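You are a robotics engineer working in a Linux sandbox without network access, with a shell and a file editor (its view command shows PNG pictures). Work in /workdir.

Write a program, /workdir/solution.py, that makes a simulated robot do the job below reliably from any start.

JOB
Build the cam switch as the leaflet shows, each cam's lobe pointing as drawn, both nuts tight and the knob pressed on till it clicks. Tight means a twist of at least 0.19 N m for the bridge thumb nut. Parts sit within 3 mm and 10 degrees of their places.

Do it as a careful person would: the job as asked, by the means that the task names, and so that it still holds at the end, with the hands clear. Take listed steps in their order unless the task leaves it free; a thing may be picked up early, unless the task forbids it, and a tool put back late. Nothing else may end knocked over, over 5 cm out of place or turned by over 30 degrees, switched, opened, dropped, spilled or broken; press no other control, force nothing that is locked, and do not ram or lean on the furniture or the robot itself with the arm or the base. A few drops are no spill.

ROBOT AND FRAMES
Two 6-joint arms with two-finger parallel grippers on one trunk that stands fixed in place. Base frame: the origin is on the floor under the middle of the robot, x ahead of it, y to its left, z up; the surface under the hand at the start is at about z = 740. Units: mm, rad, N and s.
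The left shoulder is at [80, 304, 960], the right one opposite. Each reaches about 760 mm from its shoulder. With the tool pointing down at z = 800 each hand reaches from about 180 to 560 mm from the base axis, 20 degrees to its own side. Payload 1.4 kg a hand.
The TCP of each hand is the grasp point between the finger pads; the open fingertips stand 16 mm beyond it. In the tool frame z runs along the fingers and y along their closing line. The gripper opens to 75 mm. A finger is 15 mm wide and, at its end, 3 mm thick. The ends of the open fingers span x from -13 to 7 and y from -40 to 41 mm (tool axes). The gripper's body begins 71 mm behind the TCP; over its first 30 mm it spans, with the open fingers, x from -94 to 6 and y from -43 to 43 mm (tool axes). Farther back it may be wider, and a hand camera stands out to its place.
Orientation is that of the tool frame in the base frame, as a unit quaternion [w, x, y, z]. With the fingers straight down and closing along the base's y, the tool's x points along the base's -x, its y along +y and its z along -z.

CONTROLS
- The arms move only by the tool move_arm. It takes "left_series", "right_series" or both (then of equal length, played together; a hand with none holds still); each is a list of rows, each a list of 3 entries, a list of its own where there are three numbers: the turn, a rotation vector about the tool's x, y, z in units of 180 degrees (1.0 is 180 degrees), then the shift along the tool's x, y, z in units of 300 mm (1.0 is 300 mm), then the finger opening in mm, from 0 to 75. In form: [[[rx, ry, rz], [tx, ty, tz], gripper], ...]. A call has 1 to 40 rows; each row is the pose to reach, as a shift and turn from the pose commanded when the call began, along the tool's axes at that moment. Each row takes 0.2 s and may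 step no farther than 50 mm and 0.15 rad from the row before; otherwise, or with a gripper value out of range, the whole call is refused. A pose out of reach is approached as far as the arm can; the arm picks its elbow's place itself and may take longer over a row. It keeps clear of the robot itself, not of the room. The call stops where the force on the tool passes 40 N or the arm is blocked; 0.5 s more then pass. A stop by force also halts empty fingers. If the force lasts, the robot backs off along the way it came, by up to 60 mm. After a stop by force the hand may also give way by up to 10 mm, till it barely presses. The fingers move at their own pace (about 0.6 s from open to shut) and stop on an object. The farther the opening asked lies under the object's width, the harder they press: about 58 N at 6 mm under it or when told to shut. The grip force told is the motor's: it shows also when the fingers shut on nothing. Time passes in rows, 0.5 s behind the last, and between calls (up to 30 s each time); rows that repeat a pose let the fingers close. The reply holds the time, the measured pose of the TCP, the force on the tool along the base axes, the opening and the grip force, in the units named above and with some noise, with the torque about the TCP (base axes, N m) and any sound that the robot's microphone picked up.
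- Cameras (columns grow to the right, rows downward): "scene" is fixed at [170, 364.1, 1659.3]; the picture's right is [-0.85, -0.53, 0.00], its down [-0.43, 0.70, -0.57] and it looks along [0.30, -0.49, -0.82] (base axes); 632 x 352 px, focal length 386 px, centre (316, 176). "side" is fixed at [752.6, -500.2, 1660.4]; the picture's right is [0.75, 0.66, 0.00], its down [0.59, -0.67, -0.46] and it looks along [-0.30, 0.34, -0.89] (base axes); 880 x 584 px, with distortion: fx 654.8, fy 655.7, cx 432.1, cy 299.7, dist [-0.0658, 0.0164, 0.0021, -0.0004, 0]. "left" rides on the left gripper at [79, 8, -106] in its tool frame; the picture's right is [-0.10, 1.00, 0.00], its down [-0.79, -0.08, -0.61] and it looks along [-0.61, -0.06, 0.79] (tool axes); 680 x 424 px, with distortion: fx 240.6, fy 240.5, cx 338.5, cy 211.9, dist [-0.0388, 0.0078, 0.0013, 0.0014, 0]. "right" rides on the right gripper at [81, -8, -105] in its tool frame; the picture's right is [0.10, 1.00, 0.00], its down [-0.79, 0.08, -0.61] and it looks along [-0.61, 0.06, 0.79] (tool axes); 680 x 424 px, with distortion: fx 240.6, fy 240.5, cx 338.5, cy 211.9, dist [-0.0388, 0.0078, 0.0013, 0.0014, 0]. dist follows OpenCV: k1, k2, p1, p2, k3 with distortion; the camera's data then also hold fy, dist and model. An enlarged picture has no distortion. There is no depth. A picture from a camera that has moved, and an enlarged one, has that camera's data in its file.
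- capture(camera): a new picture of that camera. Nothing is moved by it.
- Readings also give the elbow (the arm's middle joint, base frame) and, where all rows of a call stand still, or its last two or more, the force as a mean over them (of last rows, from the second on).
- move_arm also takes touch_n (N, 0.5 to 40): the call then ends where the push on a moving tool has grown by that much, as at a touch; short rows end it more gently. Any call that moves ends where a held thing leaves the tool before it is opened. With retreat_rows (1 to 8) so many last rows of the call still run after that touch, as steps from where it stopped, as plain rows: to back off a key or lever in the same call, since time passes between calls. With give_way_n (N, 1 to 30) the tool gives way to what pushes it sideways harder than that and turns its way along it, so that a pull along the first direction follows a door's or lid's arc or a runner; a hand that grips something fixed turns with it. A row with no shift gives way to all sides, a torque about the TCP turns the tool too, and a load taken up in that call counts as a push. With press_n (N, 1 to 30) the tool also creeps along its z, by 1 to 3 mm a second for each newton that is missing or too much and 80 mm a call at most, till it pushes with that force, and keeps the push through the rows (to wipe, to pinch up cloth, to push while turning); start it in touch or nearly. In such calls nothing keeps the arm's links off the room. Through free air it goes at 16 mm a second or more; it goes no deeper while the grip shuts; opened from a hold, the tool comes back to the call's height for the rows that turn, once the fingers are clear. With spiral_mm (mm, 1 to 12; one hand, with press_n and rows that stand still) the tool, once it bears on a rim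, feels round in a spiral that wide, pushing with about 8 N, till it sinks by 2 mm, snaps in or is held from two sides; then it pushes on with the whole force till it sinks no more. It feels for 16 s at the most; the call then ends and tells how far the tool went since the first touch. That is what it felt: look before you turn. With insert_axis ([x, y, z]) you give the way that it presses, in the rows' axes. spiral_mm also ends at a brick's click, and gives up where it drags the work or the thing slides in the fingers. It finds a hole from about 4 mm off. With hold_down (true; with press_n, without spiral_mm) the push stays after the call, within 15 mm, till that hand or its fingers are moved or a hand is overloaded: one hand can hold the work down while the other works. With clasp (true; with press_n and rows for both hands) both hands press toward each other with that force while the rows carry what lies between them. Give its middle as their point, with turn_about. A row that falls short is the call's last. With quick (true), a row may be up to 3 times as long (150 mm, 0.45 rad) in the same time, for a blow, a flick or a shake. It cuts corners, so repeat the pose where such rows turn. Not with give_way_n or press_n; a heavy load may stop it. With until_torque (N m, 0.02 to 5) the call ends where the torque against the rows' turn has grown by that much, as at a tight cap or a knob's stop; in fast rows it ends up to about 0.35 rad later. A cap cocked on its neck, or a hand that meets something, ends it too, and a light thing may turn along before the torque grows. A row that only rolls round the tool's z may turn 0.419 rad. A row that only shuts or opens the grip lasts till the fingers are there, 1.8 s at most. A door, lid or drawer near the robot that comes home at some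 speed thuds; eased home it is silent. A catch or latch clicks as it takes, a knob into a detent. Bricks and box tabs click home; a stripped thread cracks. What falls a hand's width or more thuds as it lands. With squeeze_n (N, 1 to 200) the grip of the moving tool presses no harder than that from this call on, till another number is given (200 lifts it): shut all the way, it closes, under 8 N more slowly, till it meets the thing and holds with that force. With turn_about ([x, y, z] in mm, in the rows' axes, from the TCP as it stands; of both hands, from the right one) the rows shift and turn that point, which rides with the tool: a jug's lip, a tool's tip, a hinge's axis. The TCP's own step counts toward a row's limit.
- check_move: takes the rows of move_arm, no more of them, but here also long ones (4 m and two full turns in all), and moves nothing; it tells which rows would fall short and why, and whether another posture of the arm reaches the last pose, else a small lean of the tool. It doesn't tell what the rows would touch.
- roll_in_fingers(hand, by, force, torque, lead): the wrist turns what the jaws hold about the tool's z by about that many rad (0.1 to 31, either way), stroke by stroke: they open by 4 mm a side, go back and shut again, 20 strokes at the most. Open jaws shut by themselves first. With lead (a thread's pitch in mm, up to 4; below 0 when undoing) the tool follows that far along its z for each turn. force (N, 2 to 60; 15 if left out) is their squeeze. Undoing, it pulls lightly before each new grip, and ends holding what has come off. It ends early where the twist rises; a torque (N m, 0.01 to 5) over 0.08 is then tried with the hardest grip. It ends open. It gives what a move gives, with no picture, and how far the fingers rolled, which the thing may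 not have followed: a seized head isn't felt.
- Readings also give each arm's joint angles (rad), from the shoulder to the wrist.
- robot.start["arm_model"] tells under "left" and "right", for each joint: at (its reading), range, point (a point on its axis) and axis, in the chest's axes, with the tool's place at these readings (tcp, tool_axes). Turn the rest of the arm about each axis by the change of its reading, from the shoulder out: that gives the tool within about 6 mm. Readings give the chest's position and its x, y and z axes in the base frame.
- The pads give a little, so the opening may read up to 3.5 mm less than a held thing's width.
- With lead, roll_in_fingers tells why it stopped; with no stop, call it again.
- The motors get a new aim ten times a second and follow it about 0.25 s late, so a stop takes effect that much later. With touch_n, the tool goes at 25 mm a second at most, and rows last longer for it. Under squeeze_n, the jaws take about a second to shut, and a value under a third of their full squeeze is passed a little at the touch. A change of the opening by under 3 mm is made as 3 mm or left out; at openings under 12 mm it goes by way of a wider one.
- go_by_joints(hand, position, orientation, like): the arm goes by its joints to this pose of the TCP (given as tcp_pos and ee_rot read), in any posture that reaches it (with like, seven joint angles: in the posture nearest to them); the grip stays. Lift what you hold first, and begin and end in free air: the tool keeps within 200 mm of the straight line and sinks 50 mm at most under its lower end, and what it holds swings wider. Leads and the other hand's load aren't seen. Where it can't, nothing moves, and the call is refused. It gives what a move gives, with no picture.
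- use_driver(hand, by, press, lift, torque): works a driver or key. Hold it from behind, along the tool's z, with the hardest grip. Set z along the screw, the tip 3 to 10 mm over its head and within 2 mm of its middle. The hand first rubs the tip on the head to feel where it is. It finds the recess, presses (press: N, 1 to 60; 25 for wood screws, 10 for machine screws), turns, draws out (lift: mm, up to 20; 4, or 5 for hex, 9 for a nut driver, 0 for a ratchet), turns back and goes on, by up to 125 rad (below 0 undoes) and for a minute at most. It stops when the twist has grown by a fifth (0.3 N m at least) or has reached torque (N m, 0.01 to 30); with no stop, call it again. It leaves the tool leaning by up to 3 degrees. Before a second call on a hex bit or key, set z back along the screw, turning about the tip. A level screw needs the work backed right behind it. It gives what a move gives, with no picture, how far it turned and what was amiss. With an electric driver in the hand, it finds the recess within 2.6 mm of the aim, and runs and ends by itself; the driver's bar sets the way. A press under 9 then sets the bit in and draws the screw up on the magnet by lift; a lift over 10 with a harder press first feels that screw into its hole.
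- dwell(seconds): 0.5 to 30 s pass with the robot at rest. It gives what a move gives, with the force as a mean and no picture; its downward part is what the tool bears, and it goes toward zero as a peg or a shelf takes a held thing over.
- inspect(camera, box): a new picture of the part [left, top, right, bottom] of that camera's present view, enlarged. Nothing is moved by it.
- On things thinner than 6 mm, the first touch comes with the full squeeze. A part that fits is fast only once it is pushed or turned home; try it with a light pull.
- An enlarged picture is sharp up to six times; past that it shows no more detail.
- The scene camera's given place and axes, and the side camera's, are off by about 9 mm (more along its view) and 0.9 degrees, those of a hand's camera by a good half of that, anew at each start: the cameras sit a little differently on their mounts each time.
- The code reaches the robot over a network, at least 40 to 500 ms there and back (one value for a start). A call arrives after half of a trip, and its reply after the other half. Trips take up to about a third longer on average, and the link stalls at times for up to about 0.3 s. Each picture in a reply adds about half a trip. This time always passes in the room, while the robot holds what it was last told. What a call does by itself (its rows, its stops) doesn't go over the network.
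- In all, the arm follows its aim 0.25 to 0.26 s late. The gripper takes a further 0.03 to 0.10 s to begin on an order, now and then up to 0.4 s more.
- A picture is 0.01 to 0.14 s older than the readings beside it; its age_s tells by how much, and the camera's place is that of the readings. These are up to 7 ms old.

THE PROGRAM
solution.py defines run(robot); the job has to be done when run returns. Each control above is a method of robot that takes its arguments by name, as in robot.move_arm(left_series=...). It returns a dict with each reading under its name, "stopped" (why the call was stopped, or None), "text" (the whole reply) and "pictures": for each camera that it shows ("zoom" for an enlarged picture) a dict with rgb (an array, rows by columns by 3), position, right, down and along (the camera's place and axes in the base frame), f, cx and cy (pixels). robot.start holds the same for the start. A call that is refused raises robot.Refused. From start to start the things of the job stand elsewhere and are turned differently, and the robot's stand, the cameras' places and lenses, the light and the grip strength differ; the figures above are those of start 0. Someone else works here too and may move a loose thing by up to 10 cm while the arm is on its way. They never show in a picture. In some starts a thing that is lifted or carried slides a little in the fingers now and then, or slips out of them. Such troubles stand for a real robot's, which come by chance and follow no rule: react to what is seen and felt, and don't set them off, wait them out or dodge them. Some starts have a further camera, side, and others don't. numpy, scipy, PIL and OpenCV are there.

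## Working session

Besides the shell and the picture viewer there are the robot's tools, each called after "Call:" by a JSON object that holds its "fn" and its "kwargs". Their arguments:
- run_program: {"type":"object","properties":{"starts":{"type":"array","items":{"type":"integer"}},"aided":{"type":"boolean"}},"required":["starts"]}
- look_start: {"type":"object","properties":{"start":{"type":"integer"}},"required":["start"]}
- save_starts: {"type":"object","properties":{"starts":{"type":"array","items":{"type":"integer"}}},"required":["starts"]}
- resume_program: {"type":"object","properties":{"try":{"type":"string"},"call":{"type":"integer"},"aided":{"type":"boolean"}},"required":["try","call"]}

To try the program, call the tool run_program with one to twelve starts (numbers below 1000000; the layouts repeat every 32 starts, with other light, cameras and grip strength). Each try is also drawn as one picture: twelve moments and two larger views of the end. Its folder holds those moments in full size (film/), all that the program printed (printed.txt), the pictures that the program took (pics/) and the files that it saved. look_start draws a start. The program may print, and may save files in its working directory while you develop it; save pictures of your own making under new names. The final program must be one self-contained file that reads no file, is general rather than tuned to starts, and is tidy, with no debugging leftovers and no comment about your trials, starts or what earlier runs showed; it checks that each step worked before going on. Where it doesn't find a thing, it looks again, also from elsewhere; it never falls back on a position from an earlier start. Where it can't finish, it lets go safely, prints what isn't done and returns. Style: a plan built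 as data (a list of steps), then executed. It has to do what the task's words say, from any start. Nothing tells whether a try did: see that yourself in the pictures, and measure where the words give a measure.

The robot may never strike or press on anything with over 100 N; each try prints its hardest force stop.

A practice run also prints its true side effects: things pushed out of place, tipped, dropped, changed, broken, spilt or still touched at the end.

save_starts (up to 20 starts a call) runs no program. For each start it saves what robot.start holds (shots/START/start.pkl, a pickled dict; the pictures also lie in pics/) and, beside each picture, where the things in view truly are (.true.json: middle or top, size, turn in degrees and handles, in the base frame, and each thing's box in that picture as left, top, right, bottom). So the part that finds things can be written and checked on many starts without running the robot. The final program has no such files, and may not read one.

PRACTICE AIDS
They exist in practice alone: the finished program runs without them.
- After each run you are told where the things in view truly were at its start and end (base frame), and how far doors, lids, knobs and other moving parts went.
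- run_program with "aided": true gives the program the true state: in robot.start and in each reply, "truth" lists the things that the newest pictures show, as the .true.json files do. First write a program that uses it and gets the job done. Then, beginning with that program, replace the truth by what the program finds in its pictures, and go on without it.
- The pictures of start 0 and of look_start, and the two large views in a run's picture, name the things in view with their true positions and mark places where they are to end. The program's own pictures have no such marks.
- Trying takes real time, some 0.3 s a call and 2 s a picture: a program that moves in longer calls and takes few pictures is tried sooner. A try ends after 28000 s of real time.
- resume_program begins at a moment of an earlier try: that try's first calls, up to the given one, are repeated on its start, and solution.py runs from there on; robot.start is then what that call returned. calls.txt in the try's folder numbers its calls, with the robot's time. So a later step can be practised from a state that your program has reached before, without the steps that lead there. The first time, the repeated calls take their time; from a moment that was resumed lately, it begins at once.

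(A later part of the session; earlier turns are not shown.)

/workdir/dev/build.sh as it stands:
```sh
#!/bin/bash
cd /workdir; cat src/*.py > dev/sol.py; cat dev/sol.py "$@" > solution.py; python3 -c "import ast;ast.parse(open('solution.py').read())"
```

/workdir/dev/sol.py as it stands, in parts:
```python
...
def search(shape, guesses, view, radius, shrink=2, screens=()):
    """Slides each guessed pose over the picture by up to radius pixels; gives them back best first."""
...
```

View /workdir/v/m.png

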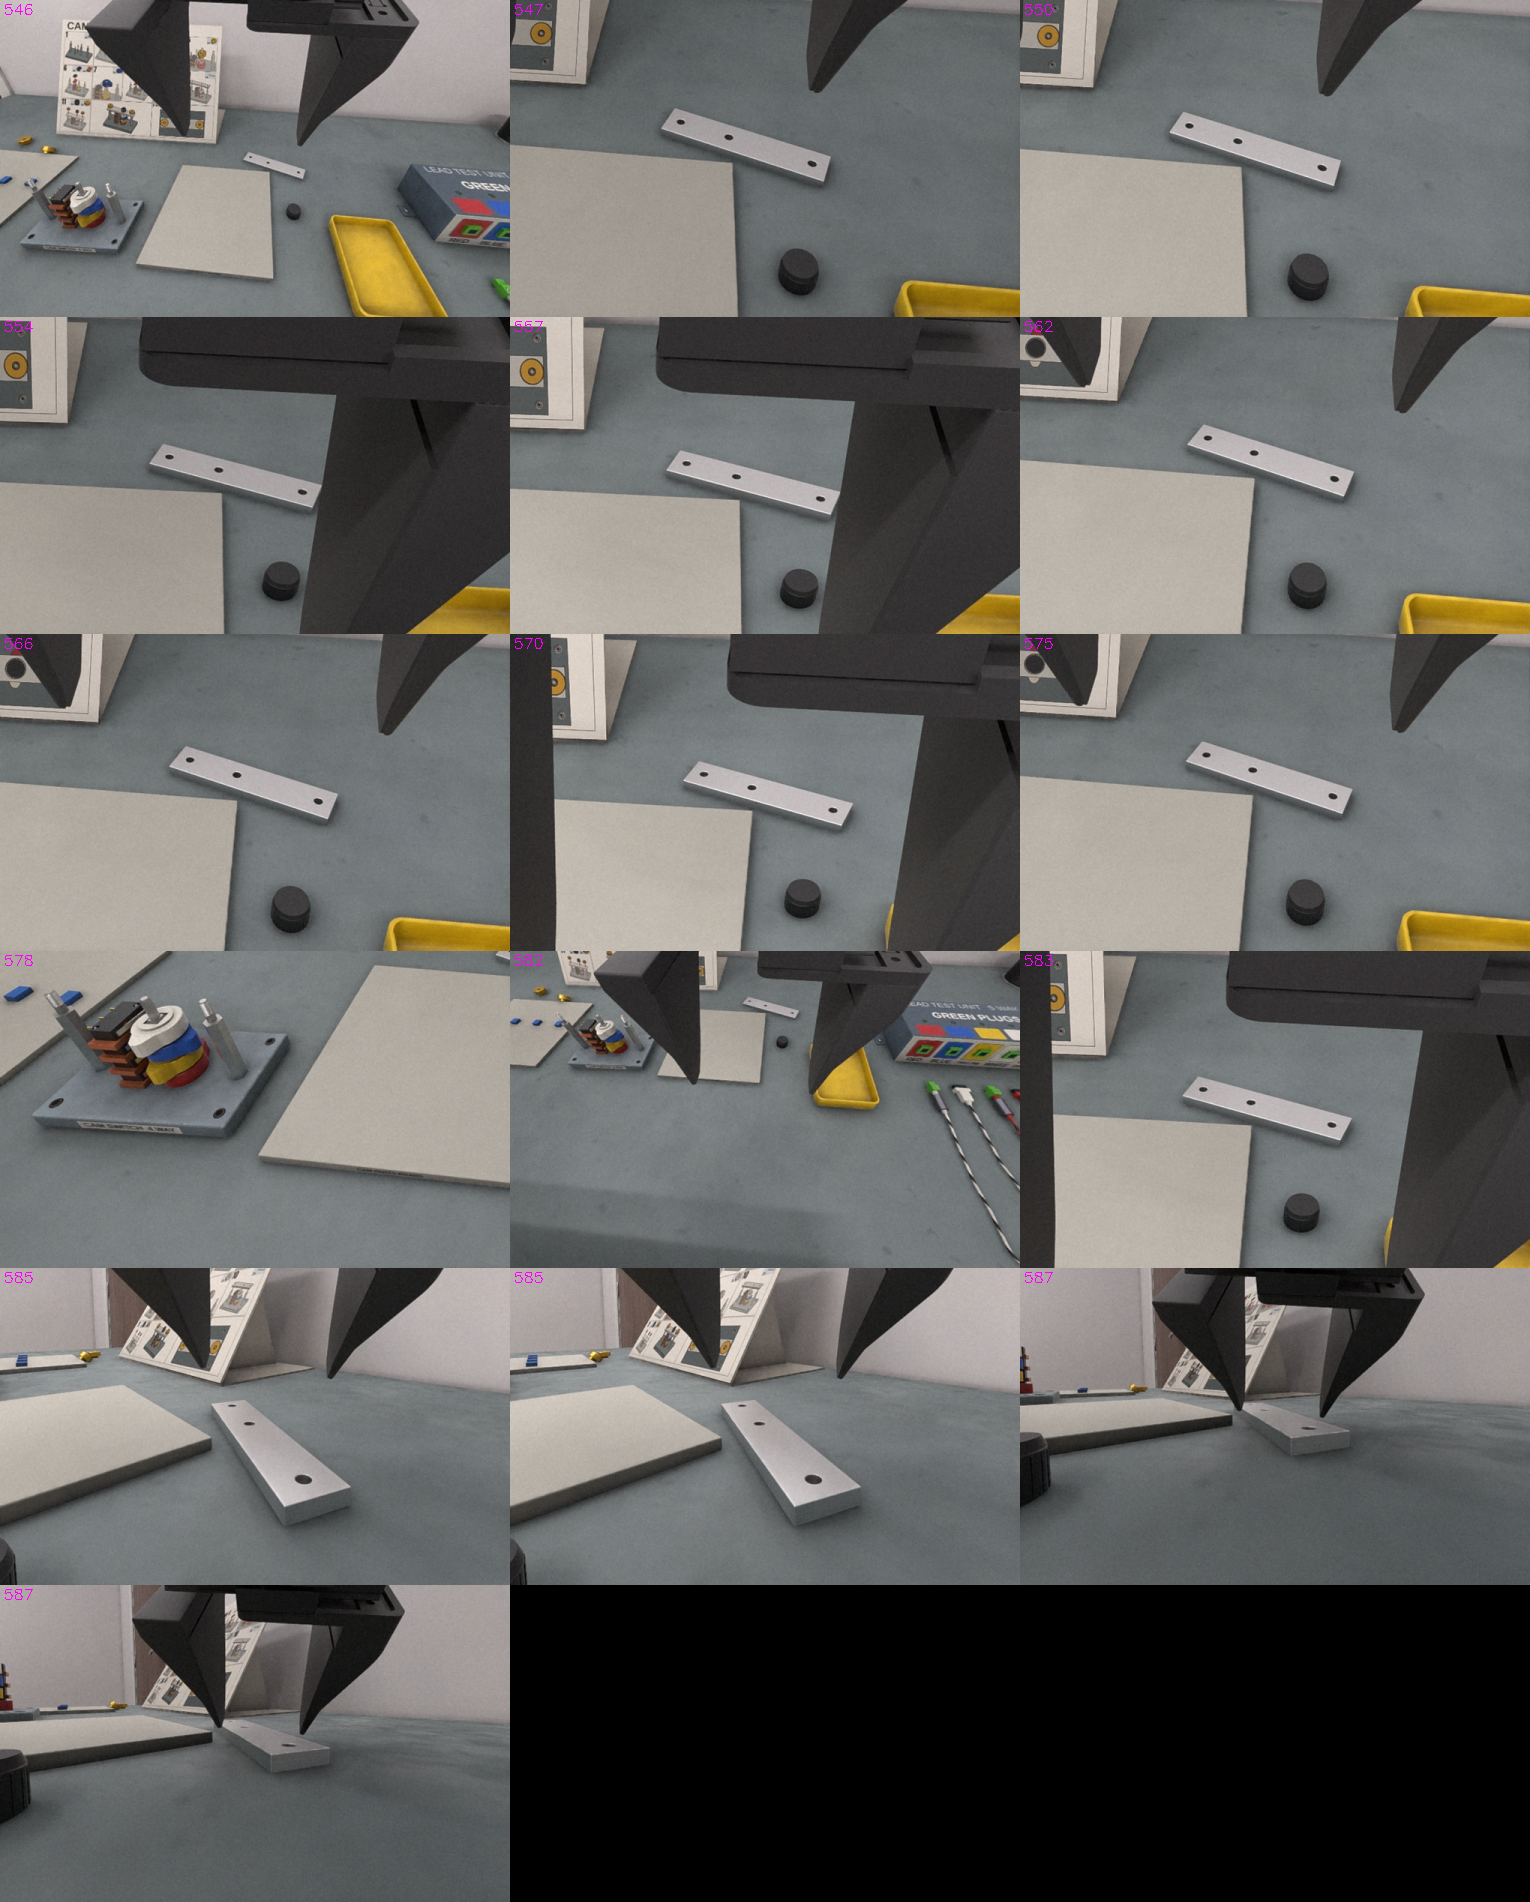

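```bash
cd /workdir; ls -d runs/*start52 runs/*start20; for d in runs/031_start52; do awk '/=== step 12/,/=== step 13/' $d/trace.txt | grep -E 'route|fetch|TROUBLE|down| grip|again' | cut -c1-150 | head -24; done; echo; grep -h ' fetch ' runs/03[135]*/trace.txt | sed 's/^\[[0-9 ]*\] //' | python3 -c "
import sys,re
for l in sys.stdin:
    m=re.search(r'\[(.*?)\]',l); c=min(map(float,m[1].split()))
    if c>5: print(l.strip())
" | sort | uniq | cut -c1-120 | head -60
```

```text
runs/018_start20
runs/031_start52
[508 760] fetch bridge left [inf inf] [ 655.96 -340.54  737.8 ] 0.74 179.26 45.7
[511 764] fetch bridge left [inf inf] [ 653.28 -338.82  737.21] 1.06 178.94 45.7
[514 770] fetch bridge left [inf inf] [ 658.27 -335.58  741.15] 0.92 179.08 45.7
[526 792] fetch bridge right [inf 8.7] [ 651.61 -340.37  738.01] 0.83 35.37 60.0
[528 799] again 0.91 [5.61 0.17 1.2 ] [ 0.59 -0.4   0.22]
[530 802] again 0.87 [ 1.42  3.84 -0.42] [ 0.13 -0.59  0.56]
[532 803] again 0.87 [-0.07 -0.61 -0.04] [-0.01  0.12 -0.1 ]
[536 811] TROUBLE the fingers missed the bridge
[539 815] fetch bridge right [ inf 4.23] [ 658.01 -334.78  738.79] 0.69 41.43 45.7
[541 822] again 0.92 [ 3.59  2.25 -0.55] [ 0.53 -0.17  0.23]
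[543 825] again 0.86 [ 0.19 -0.21  0.29] [ 0.12 -0.01  0.09]
[545 826] again 0.87 [ 0.05  0.33 -0.16] [ 0.14  0.15 -0.13]
[549 833]  grip 0.65 29.0 [-0.76 -0.17  0.05] [-0.41  0.1  -0.22]
[549 833] route 12 right inf 0.0 2.63
[550 836] TROUBLE the right arm was stopped on its way
[558 846] fetch bridge right [ inf 2.27] [ 541.17 -298.57  745.84] 0.76 5.26 45.7
[560 851] again 0.93 [ 2.96 -0.2   2.87] [ 0.27 -0.54  0.03]
[562 854] again 0.94 [0.09 0.02 0.03] [-0.16 -0.12 -0.01]
[566 860]  grip 0.9 29.3 [ 0.08 -0.03 -0.15] [-0.27 -0.12 -0.07]
[566 860] route 12 right inf 0.0 2.23
[568 868] down [-2.81 -0.16 -0.1 ]
[570 872] fetch bridge right [2.36 0.23] [ 345. -170.  740.] 0.0 24.0 45.7
[572 880] again 0.93 [-4.29  0.83 -0.2 ] [ 0.03 -0.13  0.13]
[574 883] again 0.92 [-0.49  0.86  0.22] [-0.07  0.08  0.09]

fetch barrier left [5.68  inf] [548.34 281.62 751.74] 0.24 0.24 50.0
fetch barrier left [5.69  inf] [545.2  283.02 750.72] 0.76 42.2 36.0
fetch barrier left [5.86  inf] [542.46 127.64 752.29] 0.68 42.27 36.0
fetch barrier left [5.93  inf] [549.29 228.11 751.62] 0.62 42.39 36.0
fetch barrier left [inf inf] [423.14 104.49 742.1 ] 179.69 0.31 50.0
fetch barrier left [inf inf] [423.42 104.47 742.03] 179.7 0.3 50.0
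fetch barrier left [inf inf] [423.5  104.21 741.65] 179.67 0.33 50.0
fetch barrier left [inf inf] [423.51 104.33 741.7 ] 179.78 0.22 50.0
fetch barrier left [inf inf] [423.52 104.38 742.09] 179.65 0.35 50.0
fetch barrier left [inf inf] [423.65 104.53 741.81] 179.56 0.44 50.0
fetch barrier left [inf inf] [423.67 103.81 741.92] 179.67 0.33 50.0
fetch barrier left [inf inf] [423.81 104.5  742.07] 179.63 0.37 50.0
fetch barrier left [inf inf] [423.82 104.26 742.12] 179.71 0.29 50.0
fetch barrier left [inf inf] [423.89 104.26 741.57] 179.65 0.35 50.0
fetch barrier left [inf inf] [423.9  104.31 741.69] 179.71 0.29 50.0
fetch barrier left [inf inf] [423.95 103.86 741.64] 179.58 0.42 50.0
fetch barrier left [inf inf] [424.   104.12 741.24] 179.67 0.33 50.0
fetch barrier left [inf inf] [424.19 104.16 741.62] 179.66 0.34 50.0
fetch barrier left [inf inf] [424.21 103.93 741.8 ] 179.57 0.43 50.0
fetch barrier left [inf inf] [424.71 101.53 744.9 ] 179.47 0.53 50.0
fetch barrier left [inf inf] [424.77 101.69 744.35] 179.51 0.49 50.0
fetch barrier left [inf inf] [425.   100.41 739.74] 179.5 0.5 50.0
fetch barrier left [inf inf] [425.14 103.24 742.01] 179.51 0.49 50.0
fetch barrier left [inf inf] [425.14 103.27 741.91] 179.46 0.54 50.0
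fetch barrier left [inf inf] [425.19 101.59 744.27] 179.56 0.44 50.0
fetch barrier left [inf inf] [425.22 101.73 744.03] 179.62 0.38 50.0
fetch barrier left [inf inf] [425.25 100.65 739.7 ] 179.52 0.48 50.0
fetch barrier left [inf inf] [425.25 101.72 744.36] 179.46 0.54 50.0
fetch barrier left [inf inf] [425.27 103.23 742.33] 179.53 0.47 50.0
fetch barrier left [inf inf] [425.29 101.38 744.6 ] 179.38 0.62 50.0
fetch barrier left [inf inf] [425.3  102.37 742.43] 179.46 0.54 50.0
fetch barrier left [inf inf] [425.36 101.32 744.75] 179.41 0.59 50.0
fetch barrier left [inf inf] [425.38 101.18 745.01] 179.32 0.68 50.0
fetch barrier left [inf inf] [425.39 100.26 744.66] 179.34 0.66 50.0
fetch barrier left [inf inf] [425.39 102.75 742.25] 179.45 0.55 50.0
fetch barrier left [inf inf] [425.43 100.75 745.01] 179.3 0.7 50.0
fetch barrier left [inf inf] [425.44 101.4  744.49] 179.37 0.63 50.0
fetch barrier left [inf inf] [425.46 101.61 743.83] 179.55 0.45 50.0
fetch barrier left [inf inf] [425.47 103.05 742.44] 179.5 0.5 50.0
fetch barrier left [inf inf] [425.53  99.97 739.85] 179.57 0.43 50.0
fetch barrier left [inf inf] [425.56 101.16 744.68] 179.42 0.58 50.0
fetch barrier left [inf inf] [425.57 100.88 744.78] 179.44 0.56 50.0
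fetch barrier left [inf inf] [425.58 102.68 742.38] 179.56 0.44 50.0
fetch barrier left [inf inf] [425.6  102.94 742.56] 179.52 0.48 50.0
fetch barrier left [inf inf] [425.62 100.79 744.68] 179.5 0.5 50.0
fetch barrier left [inf inf] [425.66 101.06 744.04] 179.51 0.49 50.0
fetch barrier left [inf inf] [425.68 100.87 744.26] 179.58 0.42 50.0
fetch barrier left [inf inf] [425.69 100.78 744.2 ] 179.47 0.53 50.0
fetch barrier left [inf inf] [425.7  102.64 742.35] 179.56 0.44 50.0
fetch barrier left [inf inf] [425.73 101.85 743.  ] 179.47 0.53 50.0
fetch barrier left [inf inf] [425.74 100.01 739.4 ] 179.61 0.39 50.0
fetch barrier left [inf inf] [425.76 101.03 744.58] 179.44 0.56 50.0
fetch barrier left [inf inf] [425.77 102.52 741.99] 179.46 0.54 50.0
fetch barrier left [inf inf] [425.79 101.59 744.45] 179.53 0.47 50.0
fetch barrier left [inf inf] [425.8  102.81 742.08] 179.51 0.49 50.0
fetch barrier left [inf inf] [425.8 100.7 744. ] 179.53 0.47 50.0
fetch barrier left [inf inf] [425.84 100.5  744.06] 179.5 0.5 50.0
fetch barrier left [inf inf] [425.84 101.   744.46] 179.51 0.49 50.0
fetch barrier left [inf inf] [425.87 102.63 742.34] 179.5 0.5 50.0
fetch barrier left [inf inf] [425.9  100.88 744.06] 179.52 0.48 50.0
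```

```bash
cd /workdir; python3 dev/final.py; wc solution.py; diff <(cat dev/final_036.py) solution.py | head -300
```

```text
unused ['_']
undefined set()
1930 lines, longest 120
 1930 11692 92696 solution.py
95a96,100
> def angles(A, B):
>     """The angles between poses, any number at a time."""
>     return np.arccos(np.clip(((A[..., :3, :3] * B[..., :3, :3]).sum((-1, -2)) - 1) / 2, -1, 1))
> 
> 
307a313,321
>     def least_met(self, shape, T, screens):
>         """The share of a shape's edges that is met in its worst direction. A fit to a straight line has little."""
>         _, weights, pixels, normals = self.visible(shape, T, screens)
>         if len(weights) < 3:
>             return 0
>         offsets, sure = self.edges_near(pixels, normals, 3)
>         across = weights * (ring(1, 2 * DIRECTIONS) @ normals.T) ** 2
>         return (across @ (sure * np.exp(-offsets ** 2 / 2)).max(1) / (across.sum(1) + 1e-6)).min()
> 
739c753
< CARRY_HEIGHT = 885.0
---
> CLEAR_HEIGHT = BASE_HEIGHT + STUD_TIP + 28  # nothing that travels hangs lower
771a786
>         self.load = None  # that part's corners
900a916,926
>     def carrying_height(self, tools):
>         """How high tools have to be for the hand and its load to pass over all that stands on the table."""
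>         points = HAND_OUTLINE if self.grip is None else np.vstack([HAND_OUTLINE, at(inv(self.grip), self.load)])
>         return CLEAR_HEIGHT - (tools[..., 2, :3] @ points.T).min(-1)
> 
>     def drawn_in(self, poses, slack):
>         """The poses, drawn in toward the shoulder only where they would not have that much slack."""
>         inward = np.array([unit(way) for way in (self.chain.foot - poses[:, :3, 3]) * [1, 1, 0]])
>         poses = shifted(poses[:, None], inward[:, None] * np.arange(0, 120, 3)[:, None])
>         return list(poses[np.arange(len(poses)), np.argmax(np.minimum(self.slack(poses), min(0.01, slack)), 1)])
> 
902,906c928,930
<         """Poses from T straight up to carrying height, drawn in toward the shoulder only where reach asks."""
<         inward = unit((self.chain.foot - T[:3, 3]) * [1, 1, 0])
<         ups = np.arange(0, max(1, CARRY_HEIGHT + 5 - T[2, 3]), 10)
<         poses = shifted(T, ups[:, None, None] * UP + np.outer(np.arange(0, 120, 3), inward))
<         return list(poses[np.arange(len(ups)), np.argmax(np.minimum(self.slack(poses), min(0.01, self.slack(T))), 1)])
---
>         """Poses from T straight up to carrying height."""
>         ups = np.arange(0, max(1, self.carrying_height(T) + 6 - T[2, 3]), 10)
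>         return self.drawn_in(shifted(T, np.outer(ups, UP)), self.slack(T))
916,919c940,943
<         share = np.linspace(0, 1, 20)[1:-1, None]
<         over = self.forward(self.joints(up[-1]) * (1 - share) + self.joints(down[0]) * share)
<         over[:, 2, 3] = np.maximum(over[:, 2, 3], min(up[-1][2, 3], down[0][2, 3]))
<         self.follow(up + list(over) + down, opening=opening)
---
>         ends, share = np.array([up[-1], down[0]]), np.linspace(0, 1, 20)[1:-1]
>         over = self.forward(np.c_[1 - share, share] @ self.joints(ends))
>         over[:, 2, 3] = np.maximum(over[:, 2, 3], self.carrying_height(over).clip(min=ends[:, 2, 3].min()))
>         self.follow(up + self.drawn_in(over, self.slack(ends).min()) + down, opening=opening)
1130,1132c1154,1156
<             cells = self.grid[labels == label]
<             share, place = len(cells) * CELL ** 2 / kind.area, cells.mean(0)
<             thin = np.log(8 / min(8, depth[labels == label].max()))
---
>             cells, depths = self.grid[labels == label], depth[labels == label]
>             share, place = len(cells) * CELL ** 2 / kind.area, cells[depths > 0.6 * depths.max()].mean(0)
>             thin = np.log(8 / min(8, depths.max()))
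1219c1243
<             found.append((T, score - doubt))
---
>             found.append((T, min(score, view.least_met(kind.shape, T, screens) + 0.15) - doubt))
1231a1256
> LEAST_SLACK = 0.02
1257c1282
< def reach_cost(hand, tools):
---
> def reach_cost(hand, tools, least_slack=LEAST_SLACK):
1261c1286
<     cost[upright] = np.where(slack > 0.02, np.maximum(0, 0.6 - 3 * slack), np.inf)
---
>     cost[upright] = np.where(slack > least_slack, np.maximum(0, 0.6 - 3 * slack), np.inf)
1328c1353
< def seatings(hand, number, grips, width):
---
> def seatings(hand, number, grips, width, least_slack=LEAST_SLACK):
1331c1356
<     Gives costs and the heights to let go at, by spin and grip."""
---
>     The least slack is that over the posts. Gives costs and the heights to let go at, by spin and grip."""
1334c1359,1360
<     cost = sum(reach_cost(hand, hand.base @ shifted(tools, UP * height)) for height in (0, step.travel + 2 * HOVER))
---
>     cost = reach_cost(hand, hand.base @ tools)
>     cost += reach_cost(hand, hand.base @ shifted(tools, UP * (step.travel + 2 * HOVER)), least_slack)
1373c1399
<         self.number, self.kind = number, PLAN[number].kind
---
>         self.hands, self.number, self.kind = hands, number, PLAN[number].kind
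1375,1381c1401,1417
<         seated = {hand: np.array([seatings(hand, number, grips, width)[0].min(0)
<                                   for grips, (width,) in zip(kind.grips, kind.jaw_data[0])]) for hand in hands}
<         release = {hand: np.min([np.where(abs(tip) <= plays, np.roll(rest_costs(hand, kind), tip // 6, -1), np.inf)
<                                  + abs(tip) / 40 for tip in range(-24, 25, 6)], axis=0) for hand in hands}
<         self.left = {hand: seated[hand][kind.held_as] for hand in hands}
<         for _ in range(4):
<             onward = [(rest_costs(hand, kind) + self.left[hand]).min((1, 2)) for hand in hands]
---
>         self.seated, self.released, self.doubts, self.left = {}, {}, {}, {}
>         for hand in hands:
>             self.seated[hand] = np.array([seatings(hand, number, grips, width)[0].min(0)
>                                           for grips, (width,) in zip(kind.grips, kind.jaw_data[0])])
>             tipped = [np.where(abs(tip) <= plays, np.roll(rest_costs(hand, kind), tip // 6, -1) + abs(tip) / 40, np.inf)
>                       for tip in range(-24, 25, 6)]
>             self.released[hand], self.doubts[hand] = np.min(tipped, axis=0), 0
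>         self.solve()
> 
>     def solve(self):
>         """Works back from the seat, allowing one more rest each time."""
>         self.from_rest = np.full(len(rests_of(self.kind)[0]), np.inf)
>         for _ in range(5):
>             for hand in self.hands:
>                 by_rest = (self.released[hand] + self.from_rest[:, None, None]).min(0)
>                 self.left[hand] = (np.minimum(self.seated[hand], by_rest) + self.doubts[hand])[self.kind.held_as]
>             onward = [(rest_costs(hand, self.kind) + self.left[hand]).min((1, 2)) for hand in self.hands]
1383,1385c1419,1425
<             for hand in hands:
<                 by_rest = (release[hand] + self.from_rest[:, None, None]).min(0)
<                 self.left[hand] = np.minimum(seated[hand], by_rest)[kind.held_as]
---
> 
>     def doubt(self, hand):
>         """Makes the hand's present grip and those like it dearer, so that no way is gone over and over."""
>         grips = (self.kind.spins @ hand.grip)[:, None, None]
>         apart = norm((grips - self.kind.grips) @ [*PAD, 1], axis=-1) / 20 + 4 * angles(self.kind.grips, grips)
>         self.doubts[hand] += np.maximum(0, 1 - apart.min(0))
>         self.solve()
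1390,1393c1430
<         It keeps away from the tool poses that were tried before, and close to the one given as near."""
<         def angle_to(other):
<             return np.arccos(np.clip(((tools[..., :3, :3] * other[:3, :3]).sum((-1, -2)) - 1) / 2, -1, 1))
< 
---
>         It keeps away from the tool poses that were tried in vain, and close to the one given as near."""
1395c1432
<         later = self.left[hand] + WOBBLE_COSTS[:, None, None] + (0 if near is None else 0.5 * angle_to(near))
---
>         later = self.left[hand] + WOBBLE_COSTS[:, None, None] + (0 if near is None else 0.5 * angles(tools, near))
1398c1435
<             later = later + np.maximum(0, 1 - 1.5 * angle_to(other) - apart / 100)
---
>             later = later + np.maximum(0, 1 - 1.5 * angles(tools, other) - apart / 100)
1405c1442
<         cost, drop = seatings(hand, self.number, hand.grip[None], hand.width + 2)
---
>         cost, drop = seatings(hand, self.number, hand.grip[None], hand.width + 2, -0.05)
1432c1469
< TRIES = 25  # moves for each step: rests on the table, checks and repairs included
---
> TRIES = 30  # moves for each step: rests on the table, checks and repairs included
1450c1487
<         self.tried = []  # the tool poses with which it has been taken, or missed
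---
>         self.tried = []  # the tool poses with which it could not be taken
1516a1554
>             self.route.doubt(hand)
1639,1640c1677,1678
<             stand = viewing(hand, middle, heading(middle - hand.chain.foot) + yaw, 15, 230)
<             if height is None and hand.slack(stand) > 0.05:
---
>             stand = hand.climb(viewing(hand, middle, heading(middle - hand.chain.foot) + yaw, 15, 230))[-1]
>             if height is None and hand.slack(stand) > 0:
1665c1703
<                 finally:
---
>                 except self.setbacks:
1666a1705
>                     raise
1682c1721
<             tool = tools[np.argmax((tools[:, :3, :3] * hand.tool[:3, :3]).sum((1, 2)))]
---
>             tool = tools[angles(tools, hand.tool).argmin()]
1693c1732
<         hand.grip = inv(T) @ hand.tool
---
>         hand.grip, hand.load = inv(T) @ hand.tool, self.kind.shape.corners
```

```bash
cd /workdir; cp solution.py dev/final_037.py; cp -r src dev/src_037; dev/build.sh dev/rec.py dev/x_main.py dev/x_lim.py; wc solution.py; cat dev/x_lim.py; tail -30 solution.py
```

```text
 2032 12138 98895 solution.py
LIMIT=99
KEEP=[]
_att=Builder.attempt
def _attempt(self,a):
    if KEEP and (k:=KEEP.pop()): self.rest,self.last_seen,self.placer=k
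    return _att(self,a)
Builder.attempt=_attempt
Hand.follow=_followed
def signature(r):
    return np.array(r['left_tcp_pos']+r['right_tcp_pos'] if isinstance(r.get('left_tcp_pos'),list) else np.r_[r['left_tcp_pos'],r['right_tcp_pos']]) if 'left_tcp_pos' in r else np.tile(r['pictures']['zoom']['position'],2)
RES=None; EXPERIMENT=None
def main(robot):
    global calibrate
    robot.tag='calib'
    if 'arm_model' not in robot.start or (RES and robot.start.get('clock')!=0):
        import base64,zlib
        items=pickle.loads(zlib.decompress(base64.b64decode(RES)))
        sig,n,start,state=min(items,key=lambda it:norm(it[0]-signature(robot.start)))
        print('resumed at',n,'sig miss',norm(sig-signature(robot.start)))
        for p in start['pictures'].values(): p['rgb']=np.zeros(p['rgb'],np.uint8)
        robot.start=start; robot.n=n
        b=Builder(robot); b.number=state['number']; vars(b).update(state.get('more',{}))
        for h,s in zip(b.hands,state['hands']): vars(h).update(s)
        calibrate=lambda *a:None
        if state.get('placer') is not None: b.placer=b.hands[state['placer']]
        KEEP.append((b.rest,b.last_seen,b.placer) if state.get('midstep') else None)
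    else: b=Builder(robot)
    BUILDER.append(b)
    try: EXPERIMENT(b) if EXPERIMENT else b.build()
    except Done: pass
LIMIT=99
```

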